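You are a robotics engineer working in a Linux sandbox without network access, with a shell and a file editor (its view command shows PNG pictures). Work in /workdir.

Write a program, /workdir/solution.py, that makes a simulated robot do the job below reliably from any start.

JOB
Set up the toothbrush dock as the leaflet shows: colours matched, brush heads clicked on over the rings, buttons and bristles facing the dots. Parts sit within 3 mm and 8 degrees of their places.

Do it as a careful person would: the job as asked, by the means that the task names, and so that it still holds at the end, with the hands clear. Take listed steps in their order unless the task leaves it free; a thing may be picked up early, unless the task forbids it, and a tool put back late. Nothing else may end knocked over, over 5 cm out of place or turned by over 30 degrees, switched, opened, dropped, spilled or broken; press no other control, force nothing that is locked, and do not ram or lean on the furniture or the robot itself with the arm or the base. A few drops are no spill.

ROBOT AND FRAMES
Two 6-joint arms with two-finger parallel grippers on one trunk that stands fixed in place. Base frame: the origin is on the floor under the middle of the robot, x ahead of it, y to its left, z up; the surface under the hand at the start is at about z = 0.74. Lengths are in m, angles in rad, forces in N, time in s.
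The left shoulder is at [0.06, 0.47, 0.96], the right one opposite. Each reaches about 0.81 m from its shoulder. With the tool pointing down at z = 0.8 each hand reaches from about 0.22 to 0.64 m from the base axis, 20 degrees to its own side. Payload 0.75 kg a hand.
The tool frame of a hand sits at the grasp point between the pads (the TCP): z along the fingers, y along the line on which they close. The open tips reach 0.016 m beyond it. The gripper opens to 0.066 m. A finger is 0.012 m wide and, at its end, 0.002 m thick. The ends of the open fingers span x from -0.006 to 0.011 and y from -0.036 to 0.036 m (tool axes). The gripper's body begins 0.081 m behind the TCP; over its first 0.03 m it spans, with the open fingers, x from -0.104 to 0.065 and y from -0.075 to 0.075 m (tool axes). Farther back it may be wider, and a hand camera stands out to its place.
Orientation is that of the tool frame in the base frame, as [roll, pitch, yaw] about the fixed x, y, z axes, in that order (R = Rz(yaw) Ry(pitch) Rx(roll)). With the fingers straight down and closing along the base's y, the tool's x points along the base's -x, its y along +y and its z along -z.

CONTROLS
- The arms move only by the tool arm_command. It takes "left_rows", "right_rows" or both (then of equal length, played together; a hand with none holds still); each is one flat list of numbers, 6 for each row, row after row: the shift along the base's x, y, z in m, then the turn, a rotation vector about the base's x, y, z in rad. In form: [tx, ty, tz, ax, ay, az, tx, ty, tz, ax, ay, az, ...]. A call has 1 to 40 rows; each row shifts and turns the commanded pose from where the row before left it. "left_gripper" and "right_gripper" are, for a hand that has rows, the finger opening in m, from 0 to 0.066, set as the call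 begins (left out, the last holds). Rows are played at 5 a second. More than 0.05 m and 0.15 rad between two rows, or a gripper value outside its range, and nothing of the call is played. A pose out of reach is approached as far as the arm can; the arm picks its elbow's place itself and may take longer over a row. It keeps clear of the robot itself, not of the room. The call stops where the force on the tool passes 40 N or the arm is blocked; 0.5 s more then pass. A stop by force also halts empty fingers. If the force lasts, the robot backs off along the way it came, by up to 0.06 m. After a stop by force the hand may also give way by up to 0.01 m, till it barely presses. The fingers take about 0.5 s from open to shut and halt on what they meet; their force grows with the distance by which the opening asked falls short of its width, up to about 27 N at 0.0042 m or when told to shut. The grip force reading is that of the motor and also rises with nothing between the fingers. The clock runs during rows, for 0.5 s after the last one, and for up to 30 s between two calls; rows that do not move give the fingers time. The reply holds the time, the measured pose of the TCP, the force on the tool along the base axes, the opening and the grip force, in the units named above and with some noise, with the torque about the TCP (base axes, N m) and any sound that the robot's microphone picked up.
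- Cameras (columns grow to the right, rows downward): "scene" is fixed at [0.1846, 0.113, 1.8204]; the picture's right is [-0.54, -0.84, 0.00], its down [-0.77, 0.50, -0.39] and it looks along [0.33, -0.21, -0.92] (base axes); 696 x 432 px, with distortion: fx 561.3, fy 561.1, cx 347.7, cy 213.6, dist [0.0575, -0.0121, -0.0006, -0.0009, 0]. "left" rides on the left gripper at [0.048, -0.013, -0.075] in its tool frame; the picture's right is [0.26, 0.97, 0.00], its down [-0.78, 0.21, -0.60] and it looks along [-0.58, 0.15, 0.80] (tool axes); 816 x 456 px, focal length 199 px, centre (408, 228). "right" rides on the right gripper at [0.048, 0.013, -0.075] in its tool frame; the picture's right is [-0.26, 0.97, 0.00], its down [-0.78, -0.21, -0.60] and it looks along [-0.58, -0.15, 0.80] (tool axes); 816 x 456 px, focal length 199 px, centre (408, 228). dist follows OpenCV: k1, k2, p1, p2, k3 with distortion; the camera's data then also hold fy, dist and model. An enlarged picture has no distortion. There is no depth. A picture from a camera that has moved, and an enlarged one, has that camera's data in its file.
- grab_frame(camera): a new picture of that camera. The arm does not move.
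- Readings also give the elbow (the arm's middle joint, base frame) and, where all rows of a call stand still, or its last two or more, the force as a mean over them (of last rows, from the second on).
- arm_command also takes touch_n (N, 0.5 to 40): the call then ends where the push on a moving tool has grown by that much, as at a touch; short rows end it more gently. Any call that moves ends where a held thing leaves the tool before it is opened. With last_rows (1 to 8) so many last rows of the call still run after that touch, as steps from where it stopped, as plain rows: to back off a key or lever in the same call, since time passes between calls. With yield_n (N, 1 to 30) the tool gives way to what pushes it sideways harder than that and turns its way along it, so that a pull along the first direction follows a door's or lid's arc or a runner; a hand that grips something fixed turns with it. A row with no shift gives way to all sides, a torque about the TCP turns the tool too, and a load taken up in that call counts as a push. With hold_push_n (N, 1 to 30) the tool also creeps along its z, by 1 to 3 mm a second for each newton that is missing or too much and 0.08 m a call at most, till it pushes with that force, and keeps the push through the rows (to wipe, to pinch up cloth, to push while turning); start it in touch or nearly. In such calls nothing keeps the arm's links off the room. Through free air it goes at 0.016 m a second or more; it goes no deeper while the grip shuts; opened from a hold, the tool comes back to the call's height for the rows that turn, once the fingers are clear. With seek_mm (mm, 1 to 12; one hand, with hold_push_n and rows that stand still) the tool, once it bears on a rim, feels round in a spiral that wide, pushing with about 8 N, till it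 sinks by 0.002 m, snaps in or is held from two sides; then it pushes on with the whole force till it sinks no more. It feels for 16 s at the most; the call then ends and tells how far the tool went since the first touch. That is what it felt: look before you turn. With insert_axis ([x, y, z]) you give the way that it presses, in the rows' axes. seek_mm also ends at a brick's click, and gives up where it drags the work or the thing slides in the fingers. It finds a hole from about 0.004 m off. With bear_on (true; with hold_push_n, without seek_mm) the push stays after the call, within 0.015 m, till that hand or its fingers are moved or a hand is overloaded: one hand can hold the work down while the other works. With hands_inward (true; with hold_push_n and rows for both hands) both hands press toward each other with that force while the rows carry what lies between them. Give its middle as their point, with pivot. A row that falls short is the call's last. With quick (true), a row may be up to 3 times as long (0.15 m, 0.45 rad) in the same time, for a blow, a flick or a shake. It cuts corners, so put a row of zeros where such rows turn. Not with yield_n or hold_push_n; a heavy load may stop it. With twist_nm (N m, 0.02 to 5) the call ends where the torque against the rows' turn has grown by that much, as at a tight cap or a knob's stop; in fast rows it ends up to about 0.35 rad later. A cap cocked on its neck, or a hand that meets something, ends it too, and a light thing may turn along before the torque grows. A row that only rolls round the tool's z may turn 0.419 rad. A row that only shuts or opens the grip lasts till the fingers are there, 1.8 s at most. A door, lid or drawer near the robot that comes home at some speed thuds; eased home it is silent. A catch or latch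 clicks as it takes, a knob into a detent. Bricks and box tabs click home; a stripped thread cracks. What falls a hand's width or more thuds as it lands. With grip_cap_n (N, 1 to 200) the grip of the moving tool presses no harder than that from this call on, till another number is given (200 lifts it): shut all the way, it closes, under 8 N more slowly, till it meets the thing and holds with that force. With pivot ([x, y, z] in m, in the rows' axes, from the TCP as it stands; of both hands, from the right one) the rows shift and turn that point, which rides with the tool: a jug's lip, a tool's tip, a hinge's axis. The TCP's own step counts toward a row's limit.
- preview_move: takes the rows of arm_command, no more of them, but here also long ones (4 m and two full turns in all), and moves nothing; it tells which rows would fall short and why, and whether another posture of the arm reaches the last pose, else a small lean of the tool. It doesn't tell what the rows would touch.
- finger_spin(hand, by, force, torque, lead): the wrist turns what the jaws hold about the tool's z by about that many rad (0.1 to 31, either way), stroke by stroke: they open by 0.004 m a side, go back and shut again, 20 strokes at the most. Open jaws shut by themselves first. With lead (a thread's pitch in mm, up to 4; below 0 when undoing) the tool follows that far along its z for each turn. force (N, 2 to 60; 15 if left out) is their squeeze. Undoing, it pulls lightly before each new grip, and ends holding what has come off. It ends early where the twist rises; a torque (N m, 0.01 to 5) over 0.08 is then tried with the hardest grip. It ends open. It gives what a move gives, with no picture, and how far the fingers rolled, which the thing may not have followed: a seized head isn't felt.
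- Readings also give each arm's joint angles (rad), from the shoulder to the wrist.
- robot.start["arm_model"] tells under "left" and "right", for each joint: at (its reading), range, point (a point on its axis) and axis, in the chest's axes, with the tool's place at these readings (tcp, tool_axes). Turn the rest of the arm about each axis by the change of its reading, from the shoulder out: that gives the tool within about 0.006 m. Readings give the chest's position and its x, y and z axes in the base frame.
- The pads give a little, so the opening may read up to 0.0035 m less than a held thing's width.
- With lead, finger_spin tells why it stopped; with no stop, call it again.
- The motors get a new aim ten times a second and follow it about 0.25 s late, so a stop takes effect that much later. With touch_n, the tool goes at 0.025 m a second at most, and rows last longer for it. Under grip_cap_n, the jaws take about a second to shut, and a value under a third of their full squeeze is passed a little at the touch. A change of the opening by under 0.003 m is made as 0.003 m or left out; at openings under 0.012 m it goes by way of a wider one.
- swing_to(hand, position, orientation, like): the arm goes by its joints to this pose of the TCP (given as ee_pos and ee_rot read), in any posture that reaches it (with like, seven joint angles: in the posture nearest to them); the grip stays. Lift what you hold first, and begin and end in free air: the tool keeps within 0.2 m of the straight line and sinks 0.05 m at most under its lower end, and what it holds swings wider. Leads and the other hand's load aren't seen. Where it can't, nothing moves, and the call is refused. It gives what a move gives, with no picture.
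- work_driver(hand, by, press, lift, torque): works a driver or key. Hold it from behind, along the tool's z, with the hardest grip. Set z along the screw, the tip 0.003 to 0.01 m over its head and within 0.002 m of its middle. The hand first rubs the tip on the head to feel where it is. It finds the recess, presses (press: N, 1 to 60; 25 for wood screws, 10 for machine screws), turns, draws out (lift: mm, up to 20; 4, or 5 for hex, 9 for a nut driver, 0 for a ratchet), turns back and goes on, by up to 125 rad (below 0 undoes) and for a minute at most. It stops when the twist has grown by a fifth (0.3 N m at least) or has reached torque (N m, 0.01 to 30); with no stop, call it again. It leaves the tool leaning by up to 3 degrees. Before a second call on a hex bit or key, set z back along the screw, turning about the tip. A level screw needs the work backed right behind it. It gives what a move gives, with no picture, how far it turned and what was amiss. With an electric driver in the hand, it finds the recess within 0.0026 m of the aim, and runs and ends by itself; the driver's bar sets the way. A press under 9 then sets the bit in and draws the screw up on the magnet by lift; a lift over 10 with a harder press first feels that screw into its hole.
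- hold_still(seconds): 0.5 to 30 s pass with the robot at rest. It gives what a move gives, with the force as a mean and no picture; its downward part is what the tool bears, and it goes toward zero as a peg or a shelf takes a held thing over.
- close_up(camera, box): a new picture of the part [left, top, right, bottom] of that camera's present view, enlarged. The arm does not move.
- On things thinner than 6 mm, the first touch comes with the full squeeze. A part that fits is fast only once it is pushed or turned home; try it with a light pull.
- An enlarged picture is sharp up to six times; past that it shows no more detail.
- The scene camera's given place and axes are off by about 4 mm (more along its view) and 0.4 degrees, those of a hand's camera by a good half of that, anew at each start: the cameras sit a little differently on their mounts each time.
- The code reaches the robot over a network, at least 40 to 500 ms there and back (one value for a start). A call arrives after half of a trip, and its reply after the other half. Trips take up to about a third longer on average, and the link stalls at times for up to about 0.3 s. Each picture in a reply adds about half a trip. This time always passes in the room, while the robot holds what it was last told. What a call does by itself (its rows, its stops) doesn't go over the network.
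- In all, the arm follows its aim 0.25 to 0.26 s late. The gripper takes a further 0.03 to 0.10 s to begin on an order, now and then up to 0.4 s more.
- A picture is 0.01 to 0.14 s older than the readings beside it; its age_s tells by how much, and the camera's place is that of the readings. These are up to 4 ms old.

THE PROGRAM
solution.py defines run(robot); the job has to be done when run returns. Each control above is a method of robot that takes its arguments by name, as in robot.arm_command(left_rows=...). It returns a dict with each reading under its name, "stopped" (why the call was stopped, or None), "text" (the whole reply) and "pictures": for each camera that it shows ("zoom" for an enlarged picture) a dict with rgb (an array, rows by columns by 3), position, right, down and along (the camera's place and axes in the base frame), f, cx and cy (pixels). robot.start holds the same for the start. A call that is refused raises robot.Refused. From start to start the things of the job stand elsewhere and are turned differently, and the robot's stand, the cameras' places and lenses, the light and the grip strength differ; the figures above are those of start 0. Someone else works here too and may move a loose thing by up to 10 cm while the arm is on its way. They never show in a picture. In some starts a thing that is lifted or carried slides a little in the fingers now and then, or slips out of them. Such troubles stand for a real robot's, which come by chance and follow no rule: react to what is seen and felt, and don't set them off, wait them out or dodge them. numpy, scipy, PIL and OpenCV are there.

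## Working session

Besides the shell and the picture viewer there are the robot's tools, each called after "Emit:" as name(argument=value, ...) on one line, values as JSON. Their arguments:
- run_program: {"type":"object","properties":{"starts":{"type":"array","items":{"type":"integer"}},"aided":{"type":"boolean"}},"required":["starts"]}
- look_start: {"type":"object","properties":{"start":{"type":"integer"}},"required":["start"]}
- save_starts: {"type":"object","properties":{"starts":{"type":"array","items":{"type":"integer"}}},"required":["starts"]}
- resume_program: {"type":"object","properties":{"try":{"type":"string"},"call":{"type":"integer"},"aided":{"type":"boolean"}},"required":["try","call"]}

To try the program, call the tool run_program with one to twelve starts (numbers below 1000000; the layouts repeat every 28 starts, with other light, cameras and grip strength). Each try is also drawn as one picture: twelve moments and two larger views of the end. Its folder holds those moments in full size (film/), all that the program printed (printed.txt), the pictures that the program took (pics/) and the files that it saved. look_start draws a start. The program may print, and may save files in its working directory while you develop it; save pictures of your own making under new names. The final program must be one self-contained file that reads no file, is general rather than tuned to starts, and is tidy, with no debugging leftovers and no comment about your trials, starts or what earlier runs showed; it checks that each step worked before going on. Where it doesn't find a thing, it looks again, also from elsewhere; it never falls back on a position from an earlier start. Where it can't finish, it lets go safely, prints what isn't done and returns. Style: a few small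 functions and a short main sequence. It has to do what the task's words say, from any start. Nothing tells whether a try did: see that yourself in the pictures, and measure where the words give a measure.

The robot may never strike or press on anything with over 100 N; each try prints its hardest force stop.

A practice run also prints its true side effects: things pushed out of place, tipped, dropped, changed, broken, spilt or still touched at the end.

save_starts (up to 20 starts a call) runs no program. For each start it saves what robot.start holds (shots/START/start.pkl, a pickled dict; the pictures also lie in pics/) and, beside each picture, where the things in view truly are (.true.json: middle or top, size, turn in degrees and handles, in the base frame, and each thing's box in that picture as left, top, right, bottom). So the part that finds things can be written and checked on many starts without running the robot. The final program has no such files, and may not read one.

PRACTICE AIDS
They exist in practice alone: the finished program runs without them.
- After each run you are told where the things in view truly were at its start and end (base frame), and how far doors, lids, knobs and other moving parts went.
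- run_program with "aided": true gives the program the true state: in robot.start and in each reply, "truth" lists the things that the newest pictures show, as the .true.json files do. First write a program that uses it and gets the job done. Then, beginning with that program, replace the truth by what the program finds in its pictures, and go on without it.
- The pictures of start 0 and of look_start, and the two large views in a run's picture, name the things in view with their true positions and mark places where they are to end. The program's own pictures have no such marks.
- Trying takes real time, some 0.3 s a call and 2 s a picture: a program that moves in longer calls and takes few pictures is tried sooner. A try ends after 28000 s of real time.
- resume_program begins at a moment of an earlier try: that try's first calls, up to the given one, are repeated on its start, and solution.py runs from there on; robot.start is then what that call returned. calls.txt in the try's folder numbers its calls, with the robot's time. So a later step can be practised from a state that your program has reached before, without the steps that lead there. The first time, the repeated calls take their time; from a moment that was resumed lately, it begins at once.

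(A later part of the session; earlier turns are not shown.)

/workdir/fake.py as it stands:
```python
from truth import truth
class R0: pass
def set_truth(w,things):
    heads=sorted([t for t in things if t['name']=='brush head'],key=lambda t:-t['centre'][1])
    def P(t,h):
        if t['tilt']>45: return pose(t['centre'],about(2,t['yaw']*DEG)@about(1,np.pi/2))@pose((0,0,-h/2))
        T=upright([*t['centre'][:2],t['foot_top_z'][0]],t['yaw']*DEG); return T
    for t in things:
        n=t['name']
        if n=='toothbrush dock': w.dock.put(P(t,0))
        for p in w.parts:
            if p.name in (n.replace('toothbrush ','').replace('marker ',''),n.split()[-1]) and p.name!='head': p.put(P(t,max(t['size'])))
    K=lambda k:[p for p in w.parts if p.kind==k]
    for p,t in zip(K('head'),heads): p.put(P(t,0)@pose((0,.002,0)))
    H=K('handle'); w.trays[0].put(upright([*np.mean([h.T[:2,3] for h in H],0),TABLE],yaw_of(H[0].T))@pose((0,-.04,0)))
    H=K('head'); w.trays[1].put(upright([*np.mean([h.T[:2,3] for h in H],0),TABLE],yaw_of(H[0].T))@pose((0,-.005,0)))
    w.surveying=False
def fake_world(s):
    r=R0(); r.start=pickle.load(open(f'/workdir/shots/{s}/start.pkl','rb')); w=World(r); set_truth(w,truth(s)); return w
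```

```bash
cd /workdir && cat src/g_plan.py src/h_move.py src/i_find.py
```

```text
# ---------------------------------------------------------------- planning

LEANS = np.array([-20, 0, 15, 30, 40, 50, 62, 75, 90]) * DEG
TURNS = np.arange(24) * 15 * DEG
BACK_OFF, LIFT, HOVER = 0.045, 0.03, 0.008
NO_WAY, DETOUR = 1e3, 9


def downward(azimuth, lean):
    """Orientation of a tool that points down, leaning toward an azimuth, its camera on the lower side."""
    return about(2, azimuth) @ about(1, -np.asarray(lean)) @ np.diag([-1.0, 1, -1])


class Grasps:
    """The ways to hold a part: tool poses in its frame (kinds x turns about its axis), with widths and costs.

    If the part is being held, the last kind is that hold."""

    def __init__(self, part):
        kinds = []
        for height, width, depth, turns, cost in part.grips:
            pad = np.array([3.5, 0, 15.5 - depth]) * MM
            for lean in LEANS:
                R = downward(0, lean)
                tips = (np.array([[-1.9, 0, 15.5], [8.1, 0, 15.5]]) * MM - pad) @ R[2]
                allowed = np.isin(np.arange(0, 360, 15), turns)
                kinds.append((pose(max(height * MM, 0.9 * MM - tips.min()) * UP - R @ pad, R), width * MM,
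                              np.where(allowed, cost + 1.5 * (lean < 10 * DEG), NO_WAY)))
        if isinstance(part.carrier, Arm):
            kinds.append((inv(part.place), part.carrier.width + 1.5 * MM, np.zeros(len(TURNS))))
        first, self.widths, self.costs = map(np.array, zip(*kinds))
        self.poses = np.array([pose(turn=UP * turn) for turn in TURNS]) @ first[:, None]
        for failed in part.failed:
            self.costs += 4 * (norm((self.poses - failed)[..., :3, :3].reshape(self.costs.shape + (9,))) < 0.6)


def wrists(tools):
    return tools[..., :3, 3] - HAND * tools[..., :3, 2]


def strain(arm, tools):
    """A cost that grows as the arm nears the end of its reach, of a joint's range, or a straight wrist."""
    q, stretch = backward(arm.shoulder, tools), norm(wrists(tools) - arm.shoulder)
    spare = np.minimum(q - JOINT_LOW, JOINT_HIGH - q)[..., [0, 1, 3, 4, 5]].min(-1)
    cost = (np.maximum(stretch - 0.575, 0) / 0.012) ** 2 + (np.maximum(0.45 - spare, 0) / 0.25) ** 2
    return np.where((stretch > 0.598) | (spare < 0.1), NO_WAY, cost + 0.3 * q[..., 3] ** 2)


def spheres(arm, tools, balls):
    """Middles and radii of the balls that ride on these tool poses, with those of the forearm."""
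    P = np.einsum("...ij,nj->...ni", tools[..., :3, :3], balls[:, :3]) + tools[..., None, :3, 3]
    q = backward(arm.shoulder, tools)
    along = (about(2, q[..., 0]) @ about(1, q[..., 1] + q[..., 2] - np.pi / 2))[..., None, :, 0]
    forearm = wrists(tools)[..., None, :] - along * np.array([0.05, 0.1, 0.16, 0.22])[:, None]
    return np.concatenate([P, forearm], -2), np.r_[balls[:, 3], [0.04] * 4]


def clearance(P, radii, obstacles, enough=0.03):
    """The least gap between spheres and (shape, pose) obstacles."""
    least = np.full(P.shape[:-1], enough)
    for shape, T in obstacles:
        B = np.array(shape.blocks)
        low, high = np.c_[B[:, :2] - B[:, 2:4], B[:, 5]].min(0), np.c_[B[:, :2] + B[:, 2:4], B[:, 6]].max(0)
        local = apply(inv(T), P)
        near = (np.abs(local - (low + high) / 2) - (high - low) / 2).max(-1) < enough + radii
        least[near] = np.minimum(least[near], shape.distance(local[near]) - np.broadcast_to(radii, near.shape)[near])
    return least.min(-1)


def rate(world, arm, part, grasps, T, lift, quick=False):
    """For each grasp of a part at pose T: the cost of taking or leaving it there, and the best opening."""
    G = grasps.poses
    tools = T @ G
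    cost = np.max([strain(arm, x) for x in (tools, pose(UP * lift) @ tools, tools @ pose(-UP * BACK_OFF))], 0)
    cost += np.where(np.abs(tools[..., 2, 1]) > 0.72, NO_WAY, (tools[..., 2, 1] / 0.2) ** 2)
    foot = np.einsum("...ji,...j->...i", G[..., :3, :3], -G[..., :3, 3]) - arm.mount[:3, 3]
    cost += (np.maximum(np.arctan2(foot[..., 0], foot[..., 2]) / DEG - 3, 0) / 5) ** 2
    cost += ((np.arccos(np.clip(-tools[..., 2, 2], -1, 1)) - 25 * DEG) / (30 * DEG)) ** 2
    opening = np.zeros(cost.shape)
    others = world.obstacles(skip=part)
    for width in () if quick else set(grasps.widths):
        ok = (cost < NO_WAY) & (grasps.widths == width)[:, None]
        if not ok.any():
            continue
        way_in = np.array([tools[ok] @ pose(-UP * d) for d in np.linspace(0, BACK_OFF, 5)])
        way_up = np.array([pose(UP * d) @ tools[ok] for d in np.linspace(0, lift, 3)])
        held = clearance(*spheres(arm, way_up, hand_balls(width)), others).min(0)
        openings = np.minimum(width + np.array([20, 13, 8]) * MM, OPEN)
        gaps = []
        for wide in openings:
            P, radii = spheres(arm, way_in, hand_balls(wide))
            gaps.append(np.minimum(clearance(P, radii, others + [(part.shape, T)]).min(0), held))
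        room = np.max(gaps, 0)
        low = (P[0, ..., 2] - radii).min(-1) < min(apply(T, part.shape.points())[:, 2].min(), TABLE + DOCK_FLOOR) - 0.5 * MM
        cost[ok] += NO_WAY * (low | (room < -1.5 * MM)) + (np.maximum(9 * MM - room, 0) / (3.5 * MM)) ** 2
        cost[ok] += np.maximum(1.5 * MM - room, 0) / (0.05 * MM)
        cost[ok] += (world.unseen(P, radii).max(0) / 0.012) ** 2
        opening[ok] = openings[np.argmax(gaps, 0)]
    return cost, opening


def push_cost(arm, tools):
    """Where a part is pressed on, the wrist should bear little of that and the elbow should be well bent."""
    q = backward(arm.shoulder, tools)
    forearm = (about(2, q[..., 0]) @ about(1, q[..., 1] + q[..., 2] - np.pi / 2))[..., 0]
    torque = np.cross(tools[..., :3, 2], UP)
    stretched = np.maximum(norm(wrists(tools) - arm.shoulder) - 0.55, 0)
    return ((torque * forearm).sum(-1) / 0.5) ** 2 + (norm(torque) / 0.6) ** 2 + (stretched / 0.025) ** 2


def joined(take, leave):
    """The summed costs of all grasps, for each turn that the part makes between the two (turn x kind x turn)."""
    steps = np.arange(len(TURNS))
    return take + np.moveaxis(leave[..., (steps[:, None] + steps) % len(TURNS)], -2, 0)


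class Move:
    """The cheapest of some carries by one arm, to a seat or to a spot on the way."""

    def __init__(self, arm, part, seat, grasps, costs, take, leave):
        turn, kind, at = np.unravel_index(costs.argmin(), costs.shape)
        self.cost, self.arm, self.part, self.seat = costs.min(), arm, part, seat
        self.grasp, self.width, self.turn = grasps.poses[kind, at], grasps.widths[kind], pose(turn=UP * TURNS[turn])
        self.take_opening, self.leave_opening = take[kind, at], leave[kind, (at + turn) % len(TURNS)]

    @property
    def goal(self):
        return self.seat.T @ self.turn


def carries(world, seat, part):
    """Yields the best carries straight to the seat, then a list of those to free spots from which it can be reached."""
    grasps = Grasps(part)
    takes, leaves = {}, {}
    for arm in world.arms:
        if isinstance(part.carrier, Arm):
            cost = np.full(grasps.costs.shape, NO_WAY)
            cost[-1, 0] *= arm is not part.carrier
            takes[arm] = cost, cost
        else:
            cost, opening = rate(world, arm, part, grasps, part.T, LIFT)
            takes[arm] = cost + grasps.costs, opening
        cost, opening = rate(world, arm, part, grasps, shifted(seat.T, UP * 4 * MM), seat.depth + HOVER)
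        leaves[arm] = cost + (part.kind == "head") * push_cost(arm, seat.T @ grasps.poses), opening
    yield [Move(arm, part, seat, grasps, joined(takes[arm][0], leaves[arm][0])[:1 if part.keyed else None], takes[arm][1], leaves[arm][1])
           for arm in world.arms]

    def by_way_of(spot, quick):
        rests = {arm: rate(world, arm, part, grasps, spot.T, HOVER, quick) for arm in world.arms}
        onward = np.min([joined(leaves[arm][0] + grasps.costs, rests[arm][0]).min((1, 2)) for arm in world.arms], 0)
        onward = DETOUR + (onward[:, None, None] if part.keyed else onward.min())
        return min((Move(arm, part, spot, grasps, joined(takes[arm][0], rests[arm][0]) + onward, takes[arm][1], rests[arm][1])
                    for arm in world.arms), key=lambda move: move.cost)

    spots = sorted(world.free_spots(part), key=lambda spot: by_way_of(spot, True).cost)
    yield [by_way_of(spot, False) for spot in spots[:15:3]]


def plan(world, seat, parts):
    """The best carry of one of these parts toward a seat."""
    offers = [carries(world, seat, part) for part in parts]
    moves = [move for offer in offers for move in next(offer)]
    if min(move.cost for move in moves) > DETOUR + 3:
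        moves += [move for offer in offers for move in next(offer)]
    return min(moves, key=lambda move: move.cost)


# ---------------------------------------------------------------- moving

def hand_and_load(arm, opening=0):
    balls = hand_balls(max(arm.width, opening))
    if arm.load:
        load = arm.load.shape.balls()
        balls = np.r_[balls, np.c_[apply(arm.load.place, load[:, :3]), load[:, 3]]]
    return balls


def room(world, arm, tools, balls):
    """The least gap, up to 3 cm, that the hand has at these poses."""
    P, radii = spheres(arm, tools, balls)
    above = (P[..., 2] - radii).min(-1) - TABLE
    return np.min([clearance(P, radii, world.obstacles(skip=arm.load)), above, 0.03 - world.unseen(P, radii)], 0)


def travel(world, arm, goal, opening=None):
    """Takes the hand and its load to a pose: up and back as far as needed, across, and down again."""
    balls = hand_and_load(arm, opening or 0)

    def gaps(path):
        return room(world, arm, forward(arm.shoulder, path), balls)

    def ways_out(T):
        """Straight ways from T to places with more room, each with its cost and the room at its end."""
        home = unit((arm.shoulder - T[:3, 3]) * [1, 1, 0])
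        for up in (0, 0.03, 0.06, 0.1, 0.14, 0.19):
            for back in (0 * UP, -0.05 * T[:3, 2], 0.05 * home, 0.11 * home):
                shift = UP * up + back
                if not shift.any() or strain(arm, shifted(T, shift)) < NO_WAY:
                    path = np.r_[[arm.joints(T)], arm.line(T, shifted(T, shift), 0.016)]
                    free = gaps(path)
                    yield norm(shift) + 60 * max(min(free[0], 0.012) - MM - free.min(), 0), path, free[-1]

    outs, ins = list(ways_out(arm.T)), list(ways_out(goal))
    pairs = [(a[0] + b[0] + 20 * max(0.025 - min(a[2], b[2]), 0), a, b) for a in outs for b in ins]
    best, route = np.inf, None
    for bound, a, b in sorted(pairs, key=lambda pair: pair[0]):
        if bound >= best:
            break
        rows = int(np.abs((b[1][-1] - a[1][-1]) / JOINT_STEP).max()) + 2
        across = np.linspace(a[1][-1], b[1][-1], 2 * rows + 1)
        cost = a[0] + b[0] + 20 * max(0.025 - gaps(across).min(), 0)
        if cost < best:
            best, route = cost, np.r_[a[1][1:], across[2::2], b[1][-2::-1]]
    arm.follow(route, opening)


def park(world, arm):
    """Takes a hand up and to its own side, out of the other's way."""
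    goal = pose((0.32, arm.shoulder[1], 1.05), downward(0, 20 * DEG))
    if norm(gap(arm.T, goal)[:3]) > 0.05:
        travel(world, arm, goal)


def make_way(world, arm):
    park(world, world.arms[1 - world.arms.index(arm)])


def viewpoint(world, arm, point, distance, azimuth, lean):
    """The cost and tool pose of the best view of a point from about this distance and direction."""
    azimuths, leans, scales = np.meshgrid(TURNS, np.arange(-15, 61, 7.5) * DEG, (0.85, 1, 1.2, 1.45))
    tools = np.zeros(leans.shape + (4, 4))
    tools[..., :3, :3], tools[..., 3, 3] = downward(azimuths, leans), 1
    sight = arm.mount[:3, 3] + distance * scales[..., None] * unit(np.array([-0.12, 0, 1]))
    tools[..., :3, 3] = point - np.einsum("...ij,...j->...i", tools[..., :3, :3], sight)
    cost = strain(arm, tools) + (wrap(azimuths - azimuth) / 0.4) ** 2 + ((leans - lean) / 0.2) ** 2 + (np.log(scales) / 0.25) ** 2
    best = np.argsort(cost, axis=None)[:200]
    tools, cost = tools.reshape(-1, 4, 4)[best], cost.ravel()[best]
    cost += ((0.03 - room(world, arm, tools, hand_and_load(arm))) / 0.004) ** 2
    return cost.min(), tools[cost.argmin()]


def bearing(arm, point):
    return np.arctan2(*(point - arm.shoulder)[1::-1])


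def peer(world, arms, point, distance, turn=0.0, lean=0.0, azimuth=None):
    """Aims the camera of the best placed of some arms at a point. turn counts from the arm's own direction."""
    views = {arm: viewpoint(world, arm, point, distance, bearing(arm, point) + turn if azimuth is None else azimuth, lean)
             for arm in arms}
    arm = min(views, key=lambda arm: views[arm][0])
    make_way(world, arm)
    if views[arm][0] < NO_WAY:
        travel(world, arm, views[arm][1])
    return arm


# ---------------------------------------------------------------- finding things

POSTS = [(0.46, 0.0), (0.48, -0.36), (0.5, 0.26), (0.6, -0.36), (0.36, -0.2), (0.36, 0.16), (0.5, 0.48), (0.5, -0.16),
         (0.62, 0.2), (0.36, -0.5), (0.66, -0.14), (0.68, -0.5), (0.36, 0.44), (0.7, 0.05)]
COARSE = (12, 8, 5, 3, 2)
ABSENT, LIKELY, SURE = range(3)


def pixels(view, shape, T, length):
    return length * view.f[0] / norm(apply(T, shape.middle) - view.eye)


def spread_of(shift, height, tilt, yaw):
    return np.array([shift * MM, shift * MM, height * MM, tilt, tilt, yaw])


def track(view, thing, reach, spread, others=()):
    """Finds a thing again within reach (mm) of its pose, or near other poses. Returns its pose and the share of its edges found."""
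    shape, T = thing.shape, thing.T
    start = best_shift(view, shape, T, max(pixels(view, shape, T, reach * MM), 4))
    found = [fit(view, shape, T, spread, COARSE[2:])] + [fit(view, shape, first, spread, COARSE, T) for first in (start, T)]
    found += [fit(view, shape, other, spread, (18,) + COARSE) for other in others]
    scores = [support(view, shape, placed) @ [2, -1] - 4 * (k > 0) - 10 * (k > 2) for k, placed in enumerate(found)]
    T = found[np.argmax(scores)]
    return T, share(view, shape, T)


def best_of(view, shape, starts, spread):
    """The best fit from some first guesses, and by how many edge points it beats those that are turned otherwise."""
    found = [fit(view, shape, T, spread, (18,) + COARSE) for T in starts]
    scores = np.array([support(view, shape, placed) @ [2, -1] for placed in found])
    best = found[scores.argmax()]
    others = [score for score, placed in zip(scores, found) if norm(gap(best, placed)[3:]) > 30 * DEG]
    return best, scores.max() - max(others, default=0)


def rolls(T, pivot=(0, 0, 0)):
    """The pose T in eight turns about a line along its axis."""
    return [T @ pose(pivot) @ turn @ inv(pose(pivot)) for turn in standing(8)]


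def slid(view, shape, T, reach):
    """The pose T, moved on its level by up to about reach (m) to where its outline matches best."""
    middle = apply(T, shape.middle)
    seen_at = apply(best_shift(view, shape, T, pixels(view, shape, T, reach)), shape.middle)
    return shifted(T, view.at_height(view.project(seen_at), middle[2]) - middle)


def close_view(world, arm, thing, poses):
    """A close-up that holds a thing in all these poses."""
    thing.put(poses[0])
    view = world.look(arm, np.concatenate([apply(T, thing.shape.points(0.015)) for T in poses]))
    thing.put(None)
    return view


def heading(world, arm, thing, T):
    """Finds the way in which a lying thing points."""
    heart = pose(apply(T, thing.shape.heart))
    turned = [heart @ turn @ inv(heart) @ T for turn in standing(24)]
    view = close_view(world, arm, thing, turned)
    return best_of(view, thing.shape, [slid(view, thing.shape, T, 0.012) for T in turned], spread_of(10, 6, 0.2, 0.2))[0]


def examine(world, arm, thing, T, rough=False):
    """Checks a pose in a close-up. Returns the refined pose and how sure it is."""
    shape = thing.shape
    view = close_view(world, arm, thing, [T])
    spread = spread_of(20, 20, 0.08, 0.1) if rough else spread_of(10, 4, 0.02 if tilt_of(T) < 0.2 else 0.2, 0.3)
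    if thing.kind == "handle" and tilt_of(T) < 0.2:
        view.blockers.append((stand_shape(60, 60, 1, 14), T))
    T, lead = best_of(view, shape, [slid(view, shape, start, 0.014) for start in (rolls(T, shape.heart) if thing.keyed else [T])], spread)
    if thing.keyed and colour_score(view, shape, T) > 0.1:
        T, lead = best_of(view, shape, rolls(T), spread)
    seen, due = support(view, shape, T)
    whole = min(len(shape.edges(apply(inv(T), view.eye))[1]), 560)
    likely = seen > 0.5 * due and seen > 0.3 * whole and colour_score(view, shape, T) > 0.15
    sure = likely and seen > 0.62 * due and seen > 0.5 * whole and (lead > 15 or not thing.keyed)
    note(view, thing, T, seen, due, whole, int(likely) + int(sure), lead)
    return T, SURE if sure else LIKELY if likely else ABSENT


def note(*a):
    pass


def unexplained(world, arm, view, thing):
    """A mask of the pixels that are not taken up by the fingers or by known things which look like this one."""
    groups = [apply(part.T, part.shape.points(3 * MM)) for part in world.parts if part.T is not None]
    if thing.kind == "tray":
        groups += [apply(tray.T, tray.shape.points()) for tray in world.trays if tray.T is not None]
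    if world.dock.T is not None and thing is not world.dock:
        groups += [apply(world.dock.T, np.array(circle(9, 22, 8, (x, -26))) * MM) for x in SOCKETS.values()]
    free = np.ones(view.size[::-1], np.float32)
    for points in groups + [apply(arm.T, corners) for corners in finger_shape(arm.width).corners]:
        if apply(inv(view.T), points)[:, 2].min() > 0.005:
            cv2.fillConvexPoly(free, cv2.convexHull(np.clip(view.project(points), -2000, 3000).astype(np.int32)), 0)
    free[[0, -1]] = free[:, [0, -1]] = 0
    return free


def offers(world, arm, view, things, fallen):
    """Where in a wide view these things may be, standing and maybe lying: (score, name, pose), likeliest first."""
    found = []
    for thing in {thing.name: thing for thing in things}.values():
        free, count = unexplained(world, arm, view, thing), 1 + sum(other.name == thing.name for other in things)
        for lies in (False, True)[:1 + fallen]:
            stances = [T for T in thing.stances if (tilt_of(T) > 0.5) == lies]
            found += [(score - 0.1 * lies, thing.name, T) for score, T in (proposals(view, thing.shape, stances, free, count) if stances else ())]
    return sorted(found, key=lambda offer: -offer[0])


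def identify(world, arm, view, things, least, fallen=False, rough=False):
    """Places those of the things that a wide view and its close-ups show. Returns the ones that are not sure yet."""
    doubtful = []
    for _, name, T in offers(world, arm, view, things, fallen):
        thing = next((thing for thing in things if thing.name == name and thing.T is None), None)
        if thing is None or colour_score(view, thing.shape, T, unexplained(world, arm, view, thing)) < least:
            continue
        if thing in world.parts:
            heart = apply(T, thing.shape.heart)
            T = shifted(T, view.at_height(view.project(heart), heart[2] + world.floor(heart) - TABLE) - heart)
        T, grade = examine(world, arm, thing, heading(world, arm, thing, T) if tilt_of(T) > 0.5 else T, rough)
        twins = [other for other in world.things if other.kind == thing.kind]
        if grade and all(norm(apply(other.T, thing.shape.middle) - apply(T, thing.shape.middle)) > 0.012 for other in twins):
            thing.put(T)
            doubtful += [thing] * (grade == LIKELY and thing.kind != "tray")
    return doubtful


def confirm(world, thing, rough=False):
    """Looks at a thing from near by, and from more sides if need be. It counts as not found if the doubt remains."""
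    T, votes = thing.T, 0
    for turn in (0, 1, -1):
        arm = peer(world, world.arms, apply(T, thing.shape.middle), 0.22 if thing in world.parts else 0.3, turn, 0.45)
        seen_at, grade = examine(world, arm, thing, T, rough)
        T, votes = seen_at if grade else T, votes + grade
        thing.put(T)
        if grade == SURE:
            return
    if votes < 2:
        thing.put(None)


def search(world, things, near=None, rough=False):
    """Looks from one place after another, then from other sides and for fainter signs, until these things are found."""
    posts = [np.array([*post, TABLE]) for post in POSTS]
    if near is not None:
        near = np.array([*near[:2], TABLE])
        posts = sorted(posts + [near], key=lambda post: norm(post - near))
    world.surveying = True
    for count, (turn, post) in enumerate((turn, post) for turn in (0, 0.9, -0.9) for post in posts):
        missing = [thing for thing in things if thing.T is None and (thing.kind != "tray" or turn == 0)]
        if missing:
            arm = peer(world, world.arms, post, 0.3 - 0.04 * abs(turn), turn)
            wary = near is not None or count > 2
            for thing in identify(world, arm, world.look(arm), missing, 0.14 if turn else 0.22 if wary else 0.35, wary, rough):
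                confirm(world, thing, rough)
    world.surveying = False
    for thing in things:
        if thing.T is None and thing.kind != "tray":
            raise Failure("the " + thing.name + " was not found")
        if thing.T is not None and not rough:
            floor = world.floor(thing.T[:3, 3]) if thing in world.parts else TABLE
            if thing not in world.parts or (tilt_of(thing.T) < 0.1 and abs(thing.T[2, 3] - floor) < 0.008):
                thing.put(upright((*thing.T[:2, 3], floor), yaw_of(thing.T)))


def survey(world):
    """Finds the trays and all parts, and notes the holders and pegs in which parts stand."""
    search(world, world.parts + world.trays)
    for part in world.parts:
        if part.kind in STANDS and tilt_of(part.T) < 0.2 and world.floor(part.T[:3, 3]) > TABLE:
            world.stands.append(Thing(part.kind + " stand", stand_shape(*STANDS[part.kind])))
            world.stands[-1].put(part.T)
    world.home = world.dock.T
    return True


# ---------------------------------------------------------------- calibration

def calibrate_mount(world, arm):
    """Corrects the camera's place on the hand by where it sees the open fingers."""
    fingers = finger_shape(arm.width)
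    fingers.solids = []
    view = world.look(arm, apply(arm.T, [(5 * MM, y, z) for y in (-0.047, 0.047) for z in (0.018, -0.02)]))
    view.blockers = []
    T = fit(view, fingers, best_shift(view, fingers, arm.T, 60), spread_of(4, 4, 1e-4, 1e-4), COARSE, arm.T)
    print("mount", arm.side, share(view, fingers, T), gap(arm.T, T) * 1e3)
    if share(view, fingers, T) > 0.7:
        arm.mount = inv(T) @ view.T


def solve_offsets(world, sights):
    """Sets the joint offsets and the dock's pose that best explain all sights of it. Returns the largest miss."""
    def dock(x):
        return upright((x[12], x[13], TABLE), x[14])

    def misses(x):
        offsets = dict(zip(world.arms, (x[:6], x[6:12])))
        return np.array([gap(forward(arm.shoulder, read + offsets[arm]) @ arm.mount @ seen, dock(x)) for arm, read, seen in sights])

    first = np.r_[world.arms[0].offset, world.arms[1].offset, world.dock.T[:2, 3], yaw_of(world.dock.T)]
    x = least_squares(lambda x: np.r_[(misses(x) / spread_of(2.5, 2.5, 0.008, 0.008)).ravel(), x[:12] / 0.03], first).x
    world.arms[0].offset, world.arms[1].offset = x[:6], x[6:12]
    world.dock.put(dock(x))
    return norm(misses(x)[:, :3]).max()


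def calibrate(world):
    """Finds the dock, and learns the true joint angles and the colour cast from views of it by both hands."""
    dock, sights = world.dock, []
    for arm in world.arms:
        calibrate_mount(world, arm)
    search(world, [dock], rough=True)
    world.surveying = True
    for arm in world.arms[::-1]:
        for turn, lean, distance in ((0, 0, 0.3), (0.9, 0.3, 0.27), (0, 0.7, 0.33), (-0.9, 0.3, 0.27), (0, 0.2, 0.4), (0.4, 0, 0.25)):
            peer(world, [arm], dock.T[:3, 3], distance, turn, lean)
            if arm.mount is arm.given_mount:
                calibrate_mount(world, arm)
            view, last = world.look(arm), dock.T
            dock.put(None)
            T = None if identify(world, arm, view, [dock], 0.14, rough=True) else dock.T
            dock.put(last)
            if T is not None:
                plate = apply(T, np.array([(x, y, 20) for x in range(-130, 131, 4) for y in range(-42, 43, 4)]) * MM)
                world.white[arm] = white_of(sample(view.rgb, view.project(plate[view.shows(plate, skip=dock.shape)])[None]) * world.white[arm])
                sights.append((arm, arm.read, inv(view.T) @ T))
                miss = solve_offsets(world, sights)
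                print("calib", arm.side, miss * 1e3, arm.offset * 1e3, world.white[arm] * 100)
    return len({arm for arm, _, _ in sights}) == 2
```

```bash
cd /workdir && cat drv.py xa.py xb.py; cat g.sh s.sh
```

```text
exec(open('/workdir/xa.py').read()); load_src(globals()); exec(open('/workdir/xb.py').read())
RESUME=None
T0=time.time(); _persist=persist; _run=run; _World=World
def persist(w,action,*d):
    if RESUME and action in (calibrate,survey) or d and d[0].part is not None or action is bring_near and any(s.part for s in w.seats): return
    if w.home is None: w.home=w.dock.T
    _persist(w,action,*d); checkpoint(w,'%s %.0f'%(d[0].name if d else action.__name__,time.time()-T0))
def run(robot):
    import traceback
    global World
    w=restore(robot,*RESUME) if RESUME else _World(Counted(robot))
    World=lambda r:w
    try: _run(robot); print('== END')
    except Exception: print('!! CRASH',traceback.format_exc())
import sys; sys.path.insert(0,'/workdir')
from dev import *
from x0 import print,tool_R
import pickle,time
# experiment helpers
exec(open('/workdir/fake.py').read())
np.set_printoptions(precision=1,suppress=True,linewidth=170)
N=[0]; NOTES=[]; TRUTH=[]
class Counted:
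    def __init__(s,robot,n=0): s._r,s.n=robot,n; s.start=robot.start; s.Refused=robot.Refused; s.truth={}; s.pics=0
    def __getattr__(s,k):
        f=getattr(s._r,k)
        def g(**a):
            s.n+=1; r=f(**a); s.last=r; TRUTH[:]=r.get('truth') or TRUTH
            for p in r.get('pictures',{}).values(): p['call']=s.n
            return r
        return g
_vi=View.__init__
def vi(self,picture,*a,**k):
    _vi(self,picture,*a,**k); self.picture=picture; self.white=a[1] if len(a)>1 else (1,1,1)
View.__init__=vi
def keep(view,thing,T,tag):
    N[0]+=1; im=draw(view,[(thing.shape,T)]); cv2.putText(im,tag,(5,448),0,.6,(0,255,255),2); cv2.imwrite('t%03d.jpg'%N[0],im,[1,80])
    pic=dict(view.picture); pic['rgb']=cv2.imencode('.jpg',pic['rgb'],[1,97])[1]
    pickle.dump((pic,view.T,view.white,[(getattr(s,'tag','x'),B) for s,B in view.blockers],thing.name,T,thing.T),open('t%03d.pkl'%N[0],'wb'))
    mid=apply(T,thing.shape.middle); tr=min([t for t in TRUTH if thing.kind in t['name']],key=lambda t:norm(t['centre']-mid),default=None)
    print('  t%03d c%d'%(N[0],pic.get('call',0)),tag,'' if tr is None else 'TRUE %s dyaw %.1f tilt %s'%((tr['centre']-mid)*1e3,wrap(tr['yaw']*DEG-yaw_of(T))/DEG,tr.get('tilt')))
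def note(view,thing,T,seen,due,whole,good,lead):
    keep(view,thing,T,'%s %s %d/%d/%d col %.2f z%.1f at %s yaw %.0f tilt %.0f lead %.0f'%(thing.name,['no','maybe','OK'][good],seen,due,whole,colour_score(view,thing.shape,T),view.f[0]/199.3,T[:3,3]*1e3,yaw_of(T)/DEG,tilt_of(T)/DEG,lead))
_track=track
def track(view,thing,*a,**k):
    T,share=_track(view,thing,*a,**k)
    keep(view,thing,T,'%s %.2f %s z%.1f'%(thing.name,share,gap(thing.T,T)*1e3,view.f[0]/199.3))
    return T,share
_ti=Thing.__init__
def ti(self,name,shape,*a):
    _ti(self,name,shape,*a); shape.tag=name
Thing.__init__=ti
_hs=handle_shape
def handle_shape(c,ringed=False):
    s=_hs(c,ringed); s.tag=c+' handle'+'+'*ringed; return s
_fs=finger_shape
def finger_shape(o):
    s=_fs(o); s.tag=o; return s
def load_view(f):
    pic,T,white,bl,name,Tf,T0=pickle.load(open(f,'rb')); pic['rgb']=cv2.imdecode(pic['rgb'],1)
    w=load_view.__dict__.setdefault('w',None) or fake_world(0); load_view.w=w
    th={t.name:t for t in [w.dock]+w.trays+w.parts}
    for c in SOCKETS: th[c+' handle+']=Thing(c+' handle+',_hs(c,True))
    if name+'+' in [t for t,B in bl]: name+='+'
    return View(pic,T,white,[(th[t].shape if isinstance(t,str) else finger_shape(t),B) for t,B in bl if not isinstance(t,str) or t in th]),th[name],Tf,T0
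def sound(arm): return [l for l in arm.reply['text'].split('\n') if not l.startswith(('left','right','time','chest','head pan'))]
def checkpoint(w,tag=''):
    r=w.robot; objs=[w.dock]+w.trays+w.parts+w.arms; idx=lambda o:None if o is None else objs.index(o)
    st={'things':[(t.place,idx(t.carrier),getattr(t,'facing',0)) for t in objs[:-2]],'white':[w.white[a] for a in w.arms],'stands':[(t.name,t.place) for t in w.stands],
      'seats':[idx(s.part) for st in w.steps for s in st],'surveying':w.surveying,
      'arms':[{k:(v if k!='load' else idx(v)) for k,v in a.__dict__.items() if k not in('robot',)} for a in w.arms]}
    for a in st['arms']: a['reply']={k:v for k,v in a['reply'].items() if k!='pictures'}; a['lens']={'f':a['lens']['f'],'rgb':np.zeros(a['lens']['rgb'].shape,bool)[:,:,:0]}
    pickle.dump(st,open('ck%03d.pkl'%r.n,'wb')); print('== checkpoint',r.n,tag)
def restore(robot,run,n):
    import glob as G
    st=pickle.load(open(G.glob(f'/workdir/runs/{run}*/ck{n:03d}.pkl')[0],'rb')); w=fake_world(27); w.robot=Counted(robot,n) if robot else None
    objs=[w.dock]+w.trays+w.parts+w.arms; ob=lambda i:None if i is None else objs[i]
    for t,(T,c,f) in zip(objs,st['things']): t.place,t.carrier,t.facing=T,ob(c),f
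    for s,i in zip([s for x in w.steps for s in x],st['seats']): s.part=ob(i)
    w.white=dict(zip(w.arms,st['white'])); w.surveying=st['surveying']; w.stands=[]
    for name,T in st['stands']: t=Thing(name,stand_shape(*STANDS[name.split()[0]])); t.put(T); w.stands.append(t)
    for x in w.steps[1]:
        if x.part: x.fill(x.part,x.T)
    for a,d in zip(w.arms,st['arms']):
        a.__dict__.update(d); a.robot=w.robot; a.load=ob(d['load'])
    return w
LOG=[]
_send=Arm.send
def send(self,aims,*a,**k):
    try: _send(self,aims,*a,**k)
    finally:
        r=self.reply; LOG.append((self.side,self.joints(aims[-1]),self.read.copy(),np.r_[r[self.side+'_wrist_force'],r[self.side+'_wrist_torque']],self.shoulder,self.offset.copy(),len(aims))); pickle.dump(LOG,open('log.pkl','wb'))
        if sound(self) or r['stopped']: print('  !! c%d'%self.robot.n,self.side,sound(self),r['stopped'])
Arm.send=send
FL=[]
_follow=Arm.follow
def follow(self,path,*a,**k):
    b,s0=self.read.copy(),self.slack.copy()
    _follow(self,path,*a,**k)
    FL.append((self.side,b,np.array(path)-self.offset,s0,self.read.copy(),self.slack.copy(),k.get('touching',False))); pickle.dump(FL,open('fl.pkl','wb'))
Arm.follow=follow
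def which_start(robot):
    return int(os.path.basename(os.getcwd()).split('start')[-1]) if 'start' in os.getcwd() else None
DROP=[]
_follow2=Arm.follow
def follow2(self,path,*a,**k):
    if self.load and self.load.kind in DROP and len(path)>9:
        DROP.remove(self.load.kind); _follow2(self,path[:int(len(path)*.5)],*a,**k)
        print('!! TEST DROP',self.load.name,self.load.T[:3,3]*1e3); self.grip(.066); self.grip(0); raise Retry('the held thing left the tool')
    _follow2(self,path,*a,**k)
Arm.follow=follow2
#!/bin/bash
# g.sh run_startS : short log
grep -E "^(==|>>|!!|  !!|Stopped|Not in|The dock|placed|attempt [1-9])" runs/$1/out.txt | cut -c1-${2:-130}
#!/bin/bash
# s.sh NNN : one summary per start
for d in runs/$1_start*; do echo "## $d $(grep -c '^attempt [1-9]' $d/out.txt) re-attempts; $(grep -E '^== checkpoint' $d/out.txt | sed -n 2p | cut -c14-); last: $(grep -E '^==' $d/out.txt | tail -2 | cut -c4- | tr '\n' ' ') $(grep -E '^(Stopped|Not in|The dock)' $d/out.txt | cut -c1-90| tr '\n' ' ')"; grep -E "^(!!|  !!|>> drag)" $d/out.txt | grep -v "heard: snap'\] None" | cut -c1-130 | uniq -c | head -${2:-8}; done
```

```bash
cd /workdir && ./g.sh 031_start36 110 | tail -45; grep -n "teal brush head" runs/031_start36/out.txt | head
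```

```text
>> pink handle left 0.3 pink handle [ 0.   0.  82.9] lean 30
attempt 1 pink handle [ 1.5  0.9  0.  -1.1 -6.3 15.3]
placed pink handle pink handle 0.78 [ -0.2  -0.3   0.2   0.1  -2.5 -19. ]
== checkpoint 282 pink handle 731
>> teal handle left 0.7 teal handle [ 0.   0.  82.9] lean 30
placed teal handle teal handle 0.83 [  0.1   0.3  -0.    3.9  -2.5 -15.6]
== checkpoint 322 teal handle 831
>> yellow ring right 3.1 yellow ring [-1.3 -4.9 18. ] lean 40
placed yellow ring yellow ring 0.74 [ -0.6  -0.2   0.5  16.9 -14.8  -0.3]
== checkpoint 359 yellow ring 896
>> blue ring right 2.3 blue ring [-2.6  1.5 18.4] lean 30
placed blue ring blue ring 0.93 [-0.  -0.1  0.1  6.7  2.3  0.3]
== checkpoint 395 blue ring 947
>> pink ring right 2.3 pink ring [ 1.5 -2.6 18.4] lean 30
placed pink ring pink ring 0.98 [ 0.1  0.2 -0.2  6.  -0.1  0.1]
== checkpoint 431 pink ring 1000
>> teal ring right 4.2 teal ring [-0.  -0.3 18. ] lean 15
placed teal ring teal ring 0.87 [ 0.   0.4 -1.7  1.6  2.7  0.2]
== checkpoint 467 teal ring 1047
>> yellow brush head right 4.1 yellow brush head [-2.2 -2.2 21.1] lean 40
attempt 1 head [  1.3   0.8   6.3   4.6 -13.9  -8.3]
  !! c520 right ['heard: snap'] None
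placed head yellow brush head 0.78 [  0.6   0.4   0.7  19.  -18.3  -1.9]
== checkpoint 525 yellow brush head 1155
>> blue brush head right 3.2 blue brush head [-1.  -1.  21.5] lean 30
  !! c560 right ['heard: snap'] None
placed head blue brush head 0.75 [ 0.6  0.4  0.1 -6.6 11.5 21. ]
== checkpoint 565 blue brush head 1237
>> pink brush head right 3.2 pink brush head [-0.7 -1.3 21.5] lean 30
  !! c605 right ['heard: snap'] None
placed head pink brush head 0.74 [  0.4   0.4  -0.3   5.2   1.7 -37.6]
== checkpoint 610 pink brush head 1342
>> teal brush head right 2.5 teal brush head [ 0.7  0.7 21.6] lean 15
placed head teal brush head 0.68 [ 1.4  1.1  0.3  5.9 -8.3 14.1]
== checkpoint 680 teal brush head 1506
>> beaker right 16.6 spot [ 0.   0.  74.9] lean 30
placed beaker spot 0.80 [-1.8 -0.8 -0.7 -3.8 12.2  0. ]
>> beaker left 7.2 beaker [ 1.2  2.  74.5] lean 50
placed beaker beaker 0.63 [ 0.7 -0.6 -0.7 12.5 -0.7 -0.1]
== checkpoint 746 beaker 1637
>> timer left 0.7 timer [-0.  -2.5 82.4] lean 40
placed timer timer 0.95 [  1.2   0.2  -0.1  13.7 -20.8   1.4]
== checkpoint 784 timer 1699
The dock is set up.
== END
499:>> teal brush head right 2.5 teal brush head [ 0.7  0.7 21.6] lean 15
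511:  > 1.8 teal brush head
562:placed head teal brush head 0.68 [ 1.4  1.1  0.3  5.9 -8.3 14.1]
563:== checkpoint 680 teal brush head 1506
```

```bash
cd /workdir && sed -n 395,563p runs/031_start36/out.txt | cut -c1-150
```

```text
  h 17.5 [  0.4   0.4  17.7 -28.   12.   -6.1] [5.3, 6.7, 0.0]
  h 14.3 [  0.6  -0.3  14.2 -28.7  12.9  -4.7] [1.4, 0.7, 2.0]
  h 11.1 [  0.9   0.   11.9 -26.6  10.7  -6.4] [2.6, 2.3, 3.8]
  h 7.9 [  1.4   0.6  11.3 -23.1   7.   -6.1] [2.3, 2.9, 6.2]
  h 4.7 [  2.1   1.3   8.5 -15.6  -1.   -6.2] [2.9, 2.8, 5.8]
  h 1.5 [ 2.9  2.4  6.3 -6.2 -8.8 -8. ] [3.3, 2.8, 7.0]
  t182 c510 head 0.85 [-0.1 -0.1  0.1 -2.2  1.4  0.2] z1.5 
  t183 c511 yellow handle 0.74 [ -0.    0.2   0.5 -11.3   6.7  -7. ] z2.1 
attempt 1 head [  1.3   0.8   6.3   4.6 -13.9  -8.3]
  F 10 [ 0.8  0.7  5.7  8.9 -4.  -0.3] [-0.1, 0.8, 7.4]
  F 13 [ 0.6 -0.7  4.7  2.1 -2.  -0.9] [-1.2, -1.4, 11.1]
  F 16 [ 0.3 -1.6  4.3 -4.4  2.7 -2.8] [-2.1, -2.8, 10.8]
  F 19 [ 0.2 -1.5  4.3 -4.9  2.1 -5.6] [1.2, -0.5, 13.3]
  F 22 [ 0.2 -0.7  4.1 -1.3  1.6 -1.2] [3.4, 0.8, 15.6]
  F 25 [ 0.1 -0.7  3.6 -0.5 -0.2  2.4] [3.3, 2.4, 18.2]
  F 28 [ 0.2 -1.1  3.3 -3.4 -0.6 -3.9] [2.7, 3.0, 20.0]
  F 31 [-0.5 -0.5  2.9 -2.4  0.7  1.6] [0.5, 0.1, 20.3]
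  !! c520 right ['heard: snap'] None
  F 34 [-1.5 -1.6 -2.8 -8.4  7.3 -0.3] [4.1, 3.4, 21.6]
  t184 c524 yellow handle 0.80 [ 0.4 -0.  -0.6  9.1 -4.6 -4.6] z2.3 
  t185 c525 head 0.78 [  0.6   0.4   0.7  19.  -18.3  -1.9] z2.6 
placed head yellow brush head 0.78 [  0.6   0.4   0.7  19.  -18.3  -1.9]
== checkpoint 525 yellow brush head 1155
>> blue brush head right 3.2 blue brush head [-1.  -1.  21.5] lean 30
  t186 c527 head 0.90 [ 1.7 -1.9 -1.5 -8.2 -3.  -1.7] z3.9 
  t187 c529 head 0.90 [-0.4  0.4  0.1  1.6  0.3  3.4] z2.7 
  t188 c531 head 0.78 [-0.   0.5  0.3 -5.8 -3.9 -6.2] z2.4 
  t189 c533 head 0.75 [ 0.   0.  -0.2 -3.5 -2.2 -4.7] z1.9 
pick miss [-1.3  1.6 -0.2]
pick miss [-0.4  0.2  0.4]
width 12.5 14.0
  t190 c537 head 0.88 [-1.1  0.1 -0.1  1.2  4.1 -5.2] z1.5 
  > 2.5 blue brush head
  t191 c539 head 0.86 [ 0.2  0.1  0.   1.9 -3.2 -8.4] z1.5 
turn [55 59 50 54 51 72 75 80 67 76 72 66 56 59 55 58 53]
  t192 c540 head no 0/0/0 col 0.52 z3.9 at [468.9  23.4 930.4] yaw 4 tilt 0 lead 0 
  t193 c541 head 0.86 [-0.1  0.  -0.  -0.6  3.9 -4.3] z1.5 
  t194 c542 blue handle 0.64 [  0.2   0.7  -1.   -0.6   1.8 -22.3] z2.5 
  h 22.0 [ 0.6  0.  21.2 -1.1  2.4 -2.8] [2.8, 0.9, 1.7]
  t195 c545 head 0.85 [-0.2 -0.2 -0.  -1.5  1.9 -1.8] z1.5 
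  t196 c546 blue handle 0.67 [  0.4   0.1   0.3   1.4  -2.2 -29.7] z2.2 
  h 20.7 [-0.1 -0.2 20.1 -5.4  7.9 -4.7] [-5.6, -5.8, -2.0]
  h 17.5 [-0.6 -0.2 15.6 -2.6 11.3 -2.5] [2.2, 1.8, 1.4]
  h 14.3 [-0.4 -0.3 15.1 -2.6 11.4 -2.4] [-2.2, -3.3, 0.8]
  h 11.1 [-0.3  0.  13.7 -4.  12.6 -3.5] [0.3, 0.8, 2.2]
  h 7.9 [ 0.7 -0.2 12.2 -3.  10.5 -8.8] [-0.4, 0.1, 3.0]
  h 4.7 [  1.4   0.8  11.7   1.6   6.4 -11.5] [1.3, 1.7, 4.4]
  t197 c553 head 0.85 [ 0.1  0.1  0.   0.6 -0.2 -5.2] z1.5 
  t198 c554 blue handle 0.63 [ -0.2   0.   -0.1  -2.9  -0.1 -24. ] z2.1 
attempt 0 head [  1.1   1.   11.5   6.6   7.2 -17.3]
  F 10 [ 1.5 -0.   5.6  3.3  1.7 -8.8] [4.6, 5.5, 8.0]
  F 13 [ 1.4 -0.3  4.7  2.4 -0.7 -5.2] [6.1, 5.3, 11.4]
  F 16 [ 1.3 -0.3  4.5  1.3 -2.  -4.2] [5.2, 5.8, 12.9]
  F 19 [ 0.3 -0.8  4.  -1.6 -0.4  2.3] [0.4, 0.4, 12.4]
  F 22 [ 0.4 -1.2  3.8 -5.3 -1.8  0.1] [1.3, 1.2, 14.6]
  !! c560 right ['heard: snap'] None
  F 25 [ -1.1  -2.3   0.2 -10.6   2.7  -0.8] [3.7, 4.0, 14.7]
  t199 c564 blue handle 0.67 [ -0.7  -0.9   0.1  -5.6   6.2 -15.7] z2.5 
  t200 c565 head 0.75 [ 0.6  0.4  0.1 -6.6 11.5 21. ] z2.7 
placed head blue brush head 0.75 [ 0.6  0.4  0.1 -6.6 11.5 21. ]
== checkpoint 565 blue brush head 1237
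>> pink brush head right 3.2 pink brush head [-0.7 -1.3 21.5] lean 30
  t201 c567 head 0.87 [ 1.7  0.5 -1.5 -6.8 -4.3  3.9] z3.8 
  t202 c569 head 0.84 [-0.3  0.4  0.3  0.8 -2.7 14.5] z2.7 
  t203 c571 head 0.83 [-0.3  0.6 -0.1 -3.8 -3.9  5.3] z2.4 
  t204 c573 head 0.81 [ 0.3 -0.4 -0.1 -5.1 -4.2  1.8] z1.9 
pick miss [0.2 0.3 0.3]
width 12.1 14.0
  t205 c576 head 0.84 [-0.7 -0.3  0.   3.7  4.5 -3.5] z1.5 
  > 2.7 pink brush head
  t206 c578 head 0.83 [-0.1 -0.1 -0.   1.2 -1.5 -5.2] z1.5 
turn [32 37 48 55 49 62 66 61 69 72 60 58 50 48 47 43 42]
  t207 c579 head no 0/0/0 col 0.61 z3.9 at [426.3  17.2 931.5] yaw 6 tilt 0 lead 0 
  t208 c580 head 0.81 [-0.  -0.   0.  -1.3  1.  -2.9] z1.5 
  t209 c581 pink handle 0.71 [-1.1 -0.2 -0.6 -3.2  7.1 -4.3] z2.5 
  h 22.0 [ 0.6  0.9 22.   5.9 -2.8 -3.7] [0.9, 0.8, 1.0]
  t210 c584 head 0.84 [ 0.   0.1 -0.   1.3 -0.8 -1.9] z1.5 
  t211 c585 pink handle 0.73 [ 0.   0.1 -0.1  0.1 -0.1 -3.4] z2.3 
  h 20.7 [-0.5  0.3 21.4  7.9  0.1 -3.3] [5.8, 6.9, 1.1]
  h 17.5 [ 0.4  0.  18.2  7.6 -2.3 -0.4] [0.8, 1.1, 2.4]
  h 14.3 [ 0.7 -0.3 14.3  9.1 -4.  -3.4] [2.1, 2.0, 2.6]
  h 11.1 [ 0.4 -0.2 11.4 11.  -4.9 -2.9] [1.6, 1.3, 2.8]
  h 7.9 [ 1.   0.6 10.5 15.4 -7.2 -1.6] [2.0, 1.1, 4.2]
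  h 4.7 [  2.1   2.1   8.8  27.1 -15.3  -3.6] [2.3, 2.7, 8.8]
  h 1.5 [  2.6   3.3   4.6  39.2 -22.7  -5.9] [2.0, 1.9, 9.7]
  h -1.7 [  1.6   1.9   4.7  49.2 -29.9  -8. ] [4.4, 4.5, 2.3]
  t212 c594 head 0.83 [-0.  -0.   0.   1.1 -0.9 -2.3] z1.5 
  t213 c595 pink handle 0.76 [-0.2 -0.  -0.1 -5.6 -3.  -1.3] z2.0 
attempt 0 head [  1.2   1.3   5.2  57.9 -27.8 -10.5]
  F 10 [ 0.3 -2.   4.7  6.7 -8.5 -5. ] [-3.2, -5.3, 5.3]
  F 13 [ 0.4 -1.1  4.6 -1.5 -0.3 -1.8] [-3.6, -3.5, 7.7]
  F 16 [-0.1 -0.2  4.1  0.7 -0.3  1.9] [-2.1, -1.8, 10.2]
  F 19 [ 0.4 -0.3  3.9 -0.2 -1.8  2.9] [1.7, 1.1, 13.8]
  F 22 [ 0.5 -0.4  3.5 -0.1 -1.8  0.9] [1.5, 0.6, 15.6]
  F 25 [ 0.3 -0.8  3.  -2.8  1.4 -2.3] [2.2, 1.5, 17.7]
  F 28 [ 0.3 -0.9  2.8 -3.7  1.9 -2.3] [-0.3, -1.3, 18.2]
  F 31 [ 0.3 -1.1  2.4 -4.5  0.5 -0.3] [1.9, 1.1, 20.5]
  F 34 [-0.3 -1.1  2.  -3.7  2.  -1.2] [1.2, 0.9, 22.0]
  !! c605 right ['heard: snap'] None
  F 37 [-0.4 -1.1 -1.6 -7.2  3.9 -1.1] [3.7, 2.8, 24.4]
  t214 c609 pink handle 0.79 [ 0.1 -0.1 -0.4 -0.9  5.3 -0.3] z2.5 
  t215 c610 head 0.74 [  0.4   0.4  -0.3   5.2   1.7 -37.6] z2.6 
placed head pink brush head 0.74 [  0.4   0.4  -0.3   5.2   1.7 -37.6]
== checkpoint 610 pink brush head 1342
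>> teal brush head right 2.5 teal brush head [ 0.7  0.7 21.6] lean 15
  t216 c612 head 0.80 [  2.1   1.3  -1.6  -8.    1.5 -20. ] z4.3 
  t217 c614 head 0.82 [ 0.2  0.3 -0.4  4.   1.8  4.3] z2.8 
  t218 c616 head 0.86 [ 0.1  0.3 -0.4  4.4  3.5 -3.7] z2.5 
  t219 c618 head 0.89 [-0.2  0.3  0.7 -5.8 -5.4 -2.7] z1.9 
pick miss [-1.2  0.6  1.3]
pick miss [-1.8 -0.3 -0.3]
pick miss [-2.6 -0.1 -1.8]
pick miss [-1.9  0.1 -1.1]
pick miss [-1.  -0.5 -0.6]
width 12.5 14.0
  t220 c625 head 0.85 [-1.2  0.6  0.4  0.4 -3.1  7.4] z1.6 
  > 1.8 teal brush head
  t221 c627 head 0.85 [ 0.1  0.  -0.  -0.2  0.7  3. ] z1.6 
turn [46 44 31 43 50 56 59 81 80 78 70 57 53 51 51 41 45]
  t222 c628 head no 0/0/0 col 0.61 z3.4 at [380.7  11.7 932.4] yaw 7 tilt 0 lead 0 
  t223 c629 head 0.84 [-0.  -0.   0.   0.   0.4  0.8] z1.6 
  t224 c630 teal handle 0.60 [ 0.4  0.1 -1.3 -2.8 -1.4 -3.4] z3.4 
  h 22.0 [-0.1 -0.1 21.3 -2.4 -6.3 -1.1] [2.1, 1.7, 2.2]
  t225 c633 head 0.86 [ 0.   0.  -0.   0.5 -0.2 -0.7] z1.6 
  t226 c634 teal handle 0.53 [-0.4 -0.1 -0.9 -2.2  3.  -3.6] z3.1 
  h 20.7 [-0.   0.4 21.2  0.4 -9.6 -1.8] [1.5, 1.4, 2.7]
  h 17.5 [-0.6  0.1 17.2  0.1 -4.  -2.4] [-0.1, 1.7, 1.1]
  h 14.3 [ 0.4 -0.5 14.3 -0.5 -4.6 -3.3] [0.7, 1.9, 3.8]
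  h 11.1 [ 0.8 -0.1 11.4  2.4 -7.4 -3.8] [2.6, 2.3, 4.9]
  h 7.9 [  1.6   1.4   9.5   8.2 -12.9  -2.3] [3.1, 3.4, 8.6]
  h 4.7 [  0.5   0.5   8.3  11.  -12.8  -1.3] [6.3, 7.8, 2.1]
  h 1.5 [  1.4   1.6   6.1  18.2 -19.6  -0.5] [0.3, 0.7, 7.5]
  t227 c642 head 0.84 [-0.1 -0.   0.   0.6  0.7  3.9] z1.6 
  t228 c643 teal handle 0.62 [-1.  -0.3  1.1 -7.9  3.3 -5.1] z2.7 
attempt 0 head [  0.9   1.    5.   27.6 -21.5   1. ]
  F 10 [ 0.3 -1.9  4.7  4.  -7.   2.5] [-2.5, -5.6, 3.3]
  F 13 [ 0.1 -0.7  4.8 -3.3  1.1 -0.1] [-2.4, -5.7, 5.7]
  F 16 [ 0.4 -0.2  4.4 -0.5  1.2  0.6] [0.4, -0.5, 10.4]
  F 19 [ 0.9  0.2  3.7  0.9 -0.2  0.7] [-1.0, -3.4, 10.8]
  F 22 [ 0.9  0.1  3.5  0.9 -0.1  0.7] [2.5, 1.4, 14.4]
  F 25 [ 1.  -0.3  2.9 -1.  -2.4 -2. ] [2.8, 2.8, 16.4]
  F 28 [ 0.9 -0.4  1.5 -1.8 -0.3 -2.7] [4.9, 5.4, 21.5]
  F 31 [ 0.5 -0.6  1.  -3.2  1.1 -2.7] [2.9, 1.6, 19.7]
  F 34 [ 0.2 -0.7  0.5 -1.1  1.8 -3. ] [1.8, 0.9, 21.2]
  F 37 [ -1.1  -2.4  -4.6 -12.5   8.8  -1.9] [2.2, 1.6, 22.4]
  F 40 [-0.2 -0.9 -4.9 -6.8  4.7 -1.4] [6.1, 5.2, 29.2]
  F 43 [ 0.2 -0.6 -5.1 -2.5  1.9 -0.8] [3.4, 1.0, 30.7]
  F 46 [ 0.3 -0.5 -5.2 -1.1  0.6  0.4] [2.3, 0.0, 33.0]
  t229 c658 head 0.50 [-1.6 -1.   0.5 11.8  2.3  2.7] z1.6 
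  t230 c659 teal handle 0.61 [ 0.4  0.2 -0.5  2.8 -7.2 -5.2] z2.6 
  F 10 [-1.9 -2.8 -3.4 -8.8  8.3  3. ] [-3.3, -7.8, -1.5]
  F 13 [-1.8 -2.5 -3.5 -8.8  8.4  5. ] [-4.1, -5.3, 2.2]
  F 16 [-0.9 -2.3 -3.6 -7.9  6.  -2.3] [-3.1, -4.1, 5.1]
  F 19 [ 0.7 -0.2 -3.6 -3.5  0.4 -2.4] [-4.8, -6.9, 6.7]
  F 22 [ 0.9  0.7 -3.7  0.7 -0.9 -1.7] [0.0, -2.3, 13.0]
  F 25 [ 1.1  1.  -3.8  2.1 -2.3 -1.6] [0.6, 0.7, 17.0]
  F 28 [ 0.8  0.8 -3.8  2.1 -2.3 -1.6] [3.8, 4.5, 20.1]
  F 31 [ 0.9  0.1 -3.8  2.9 -2.9 -1.4] [2.9, 4.8, 21.6]
  F 34 [ 0.7 -0.2 -3.9  2.1 -0.8 -1.2] [2.3, 1.1, 24.4]
  F 37 [-0.2 -0.7 -4.  -1.4 -0.2 -1.8] [1.7, 0.1, 26.1]
  F 40 [-0.7 -1.3 -3.9 -4.4  2.8  3. ] [2.4, 0.3, 25.8]
  F 43 [-0.5 -1.  -4.  -2.9  1.4  3.1] [-0.6, -3.1, 27.4]
  F 46 [-0.4 -0.9 -4.1 -2.9  1.3  1.1] [-1.8, -5.8, 28.4]
  t231 c674 head 0.52 [-0.3 -0.2  0.1 -5.5  8.2  4.4] z1.5 
  t232 c675 teal handle 0.66 [ 0.5  0.3  1.4  2.1 -2.8 -5.1] z2.6 
  t233 c679 teal handle 0.62 [-0.6 -0.7 -0.6  2.  12.6  1.2] z3.5 
  t234 c680 head 0.68 [ 1.4  1.1  0.3  5.9 -8.3 14.1] z2.7 
placed head teal brush head 0.68 [ 1.4  1.1  0.3  5.9 -8.3 14.1]
== checkpoint 680 teal brush head 1506
```

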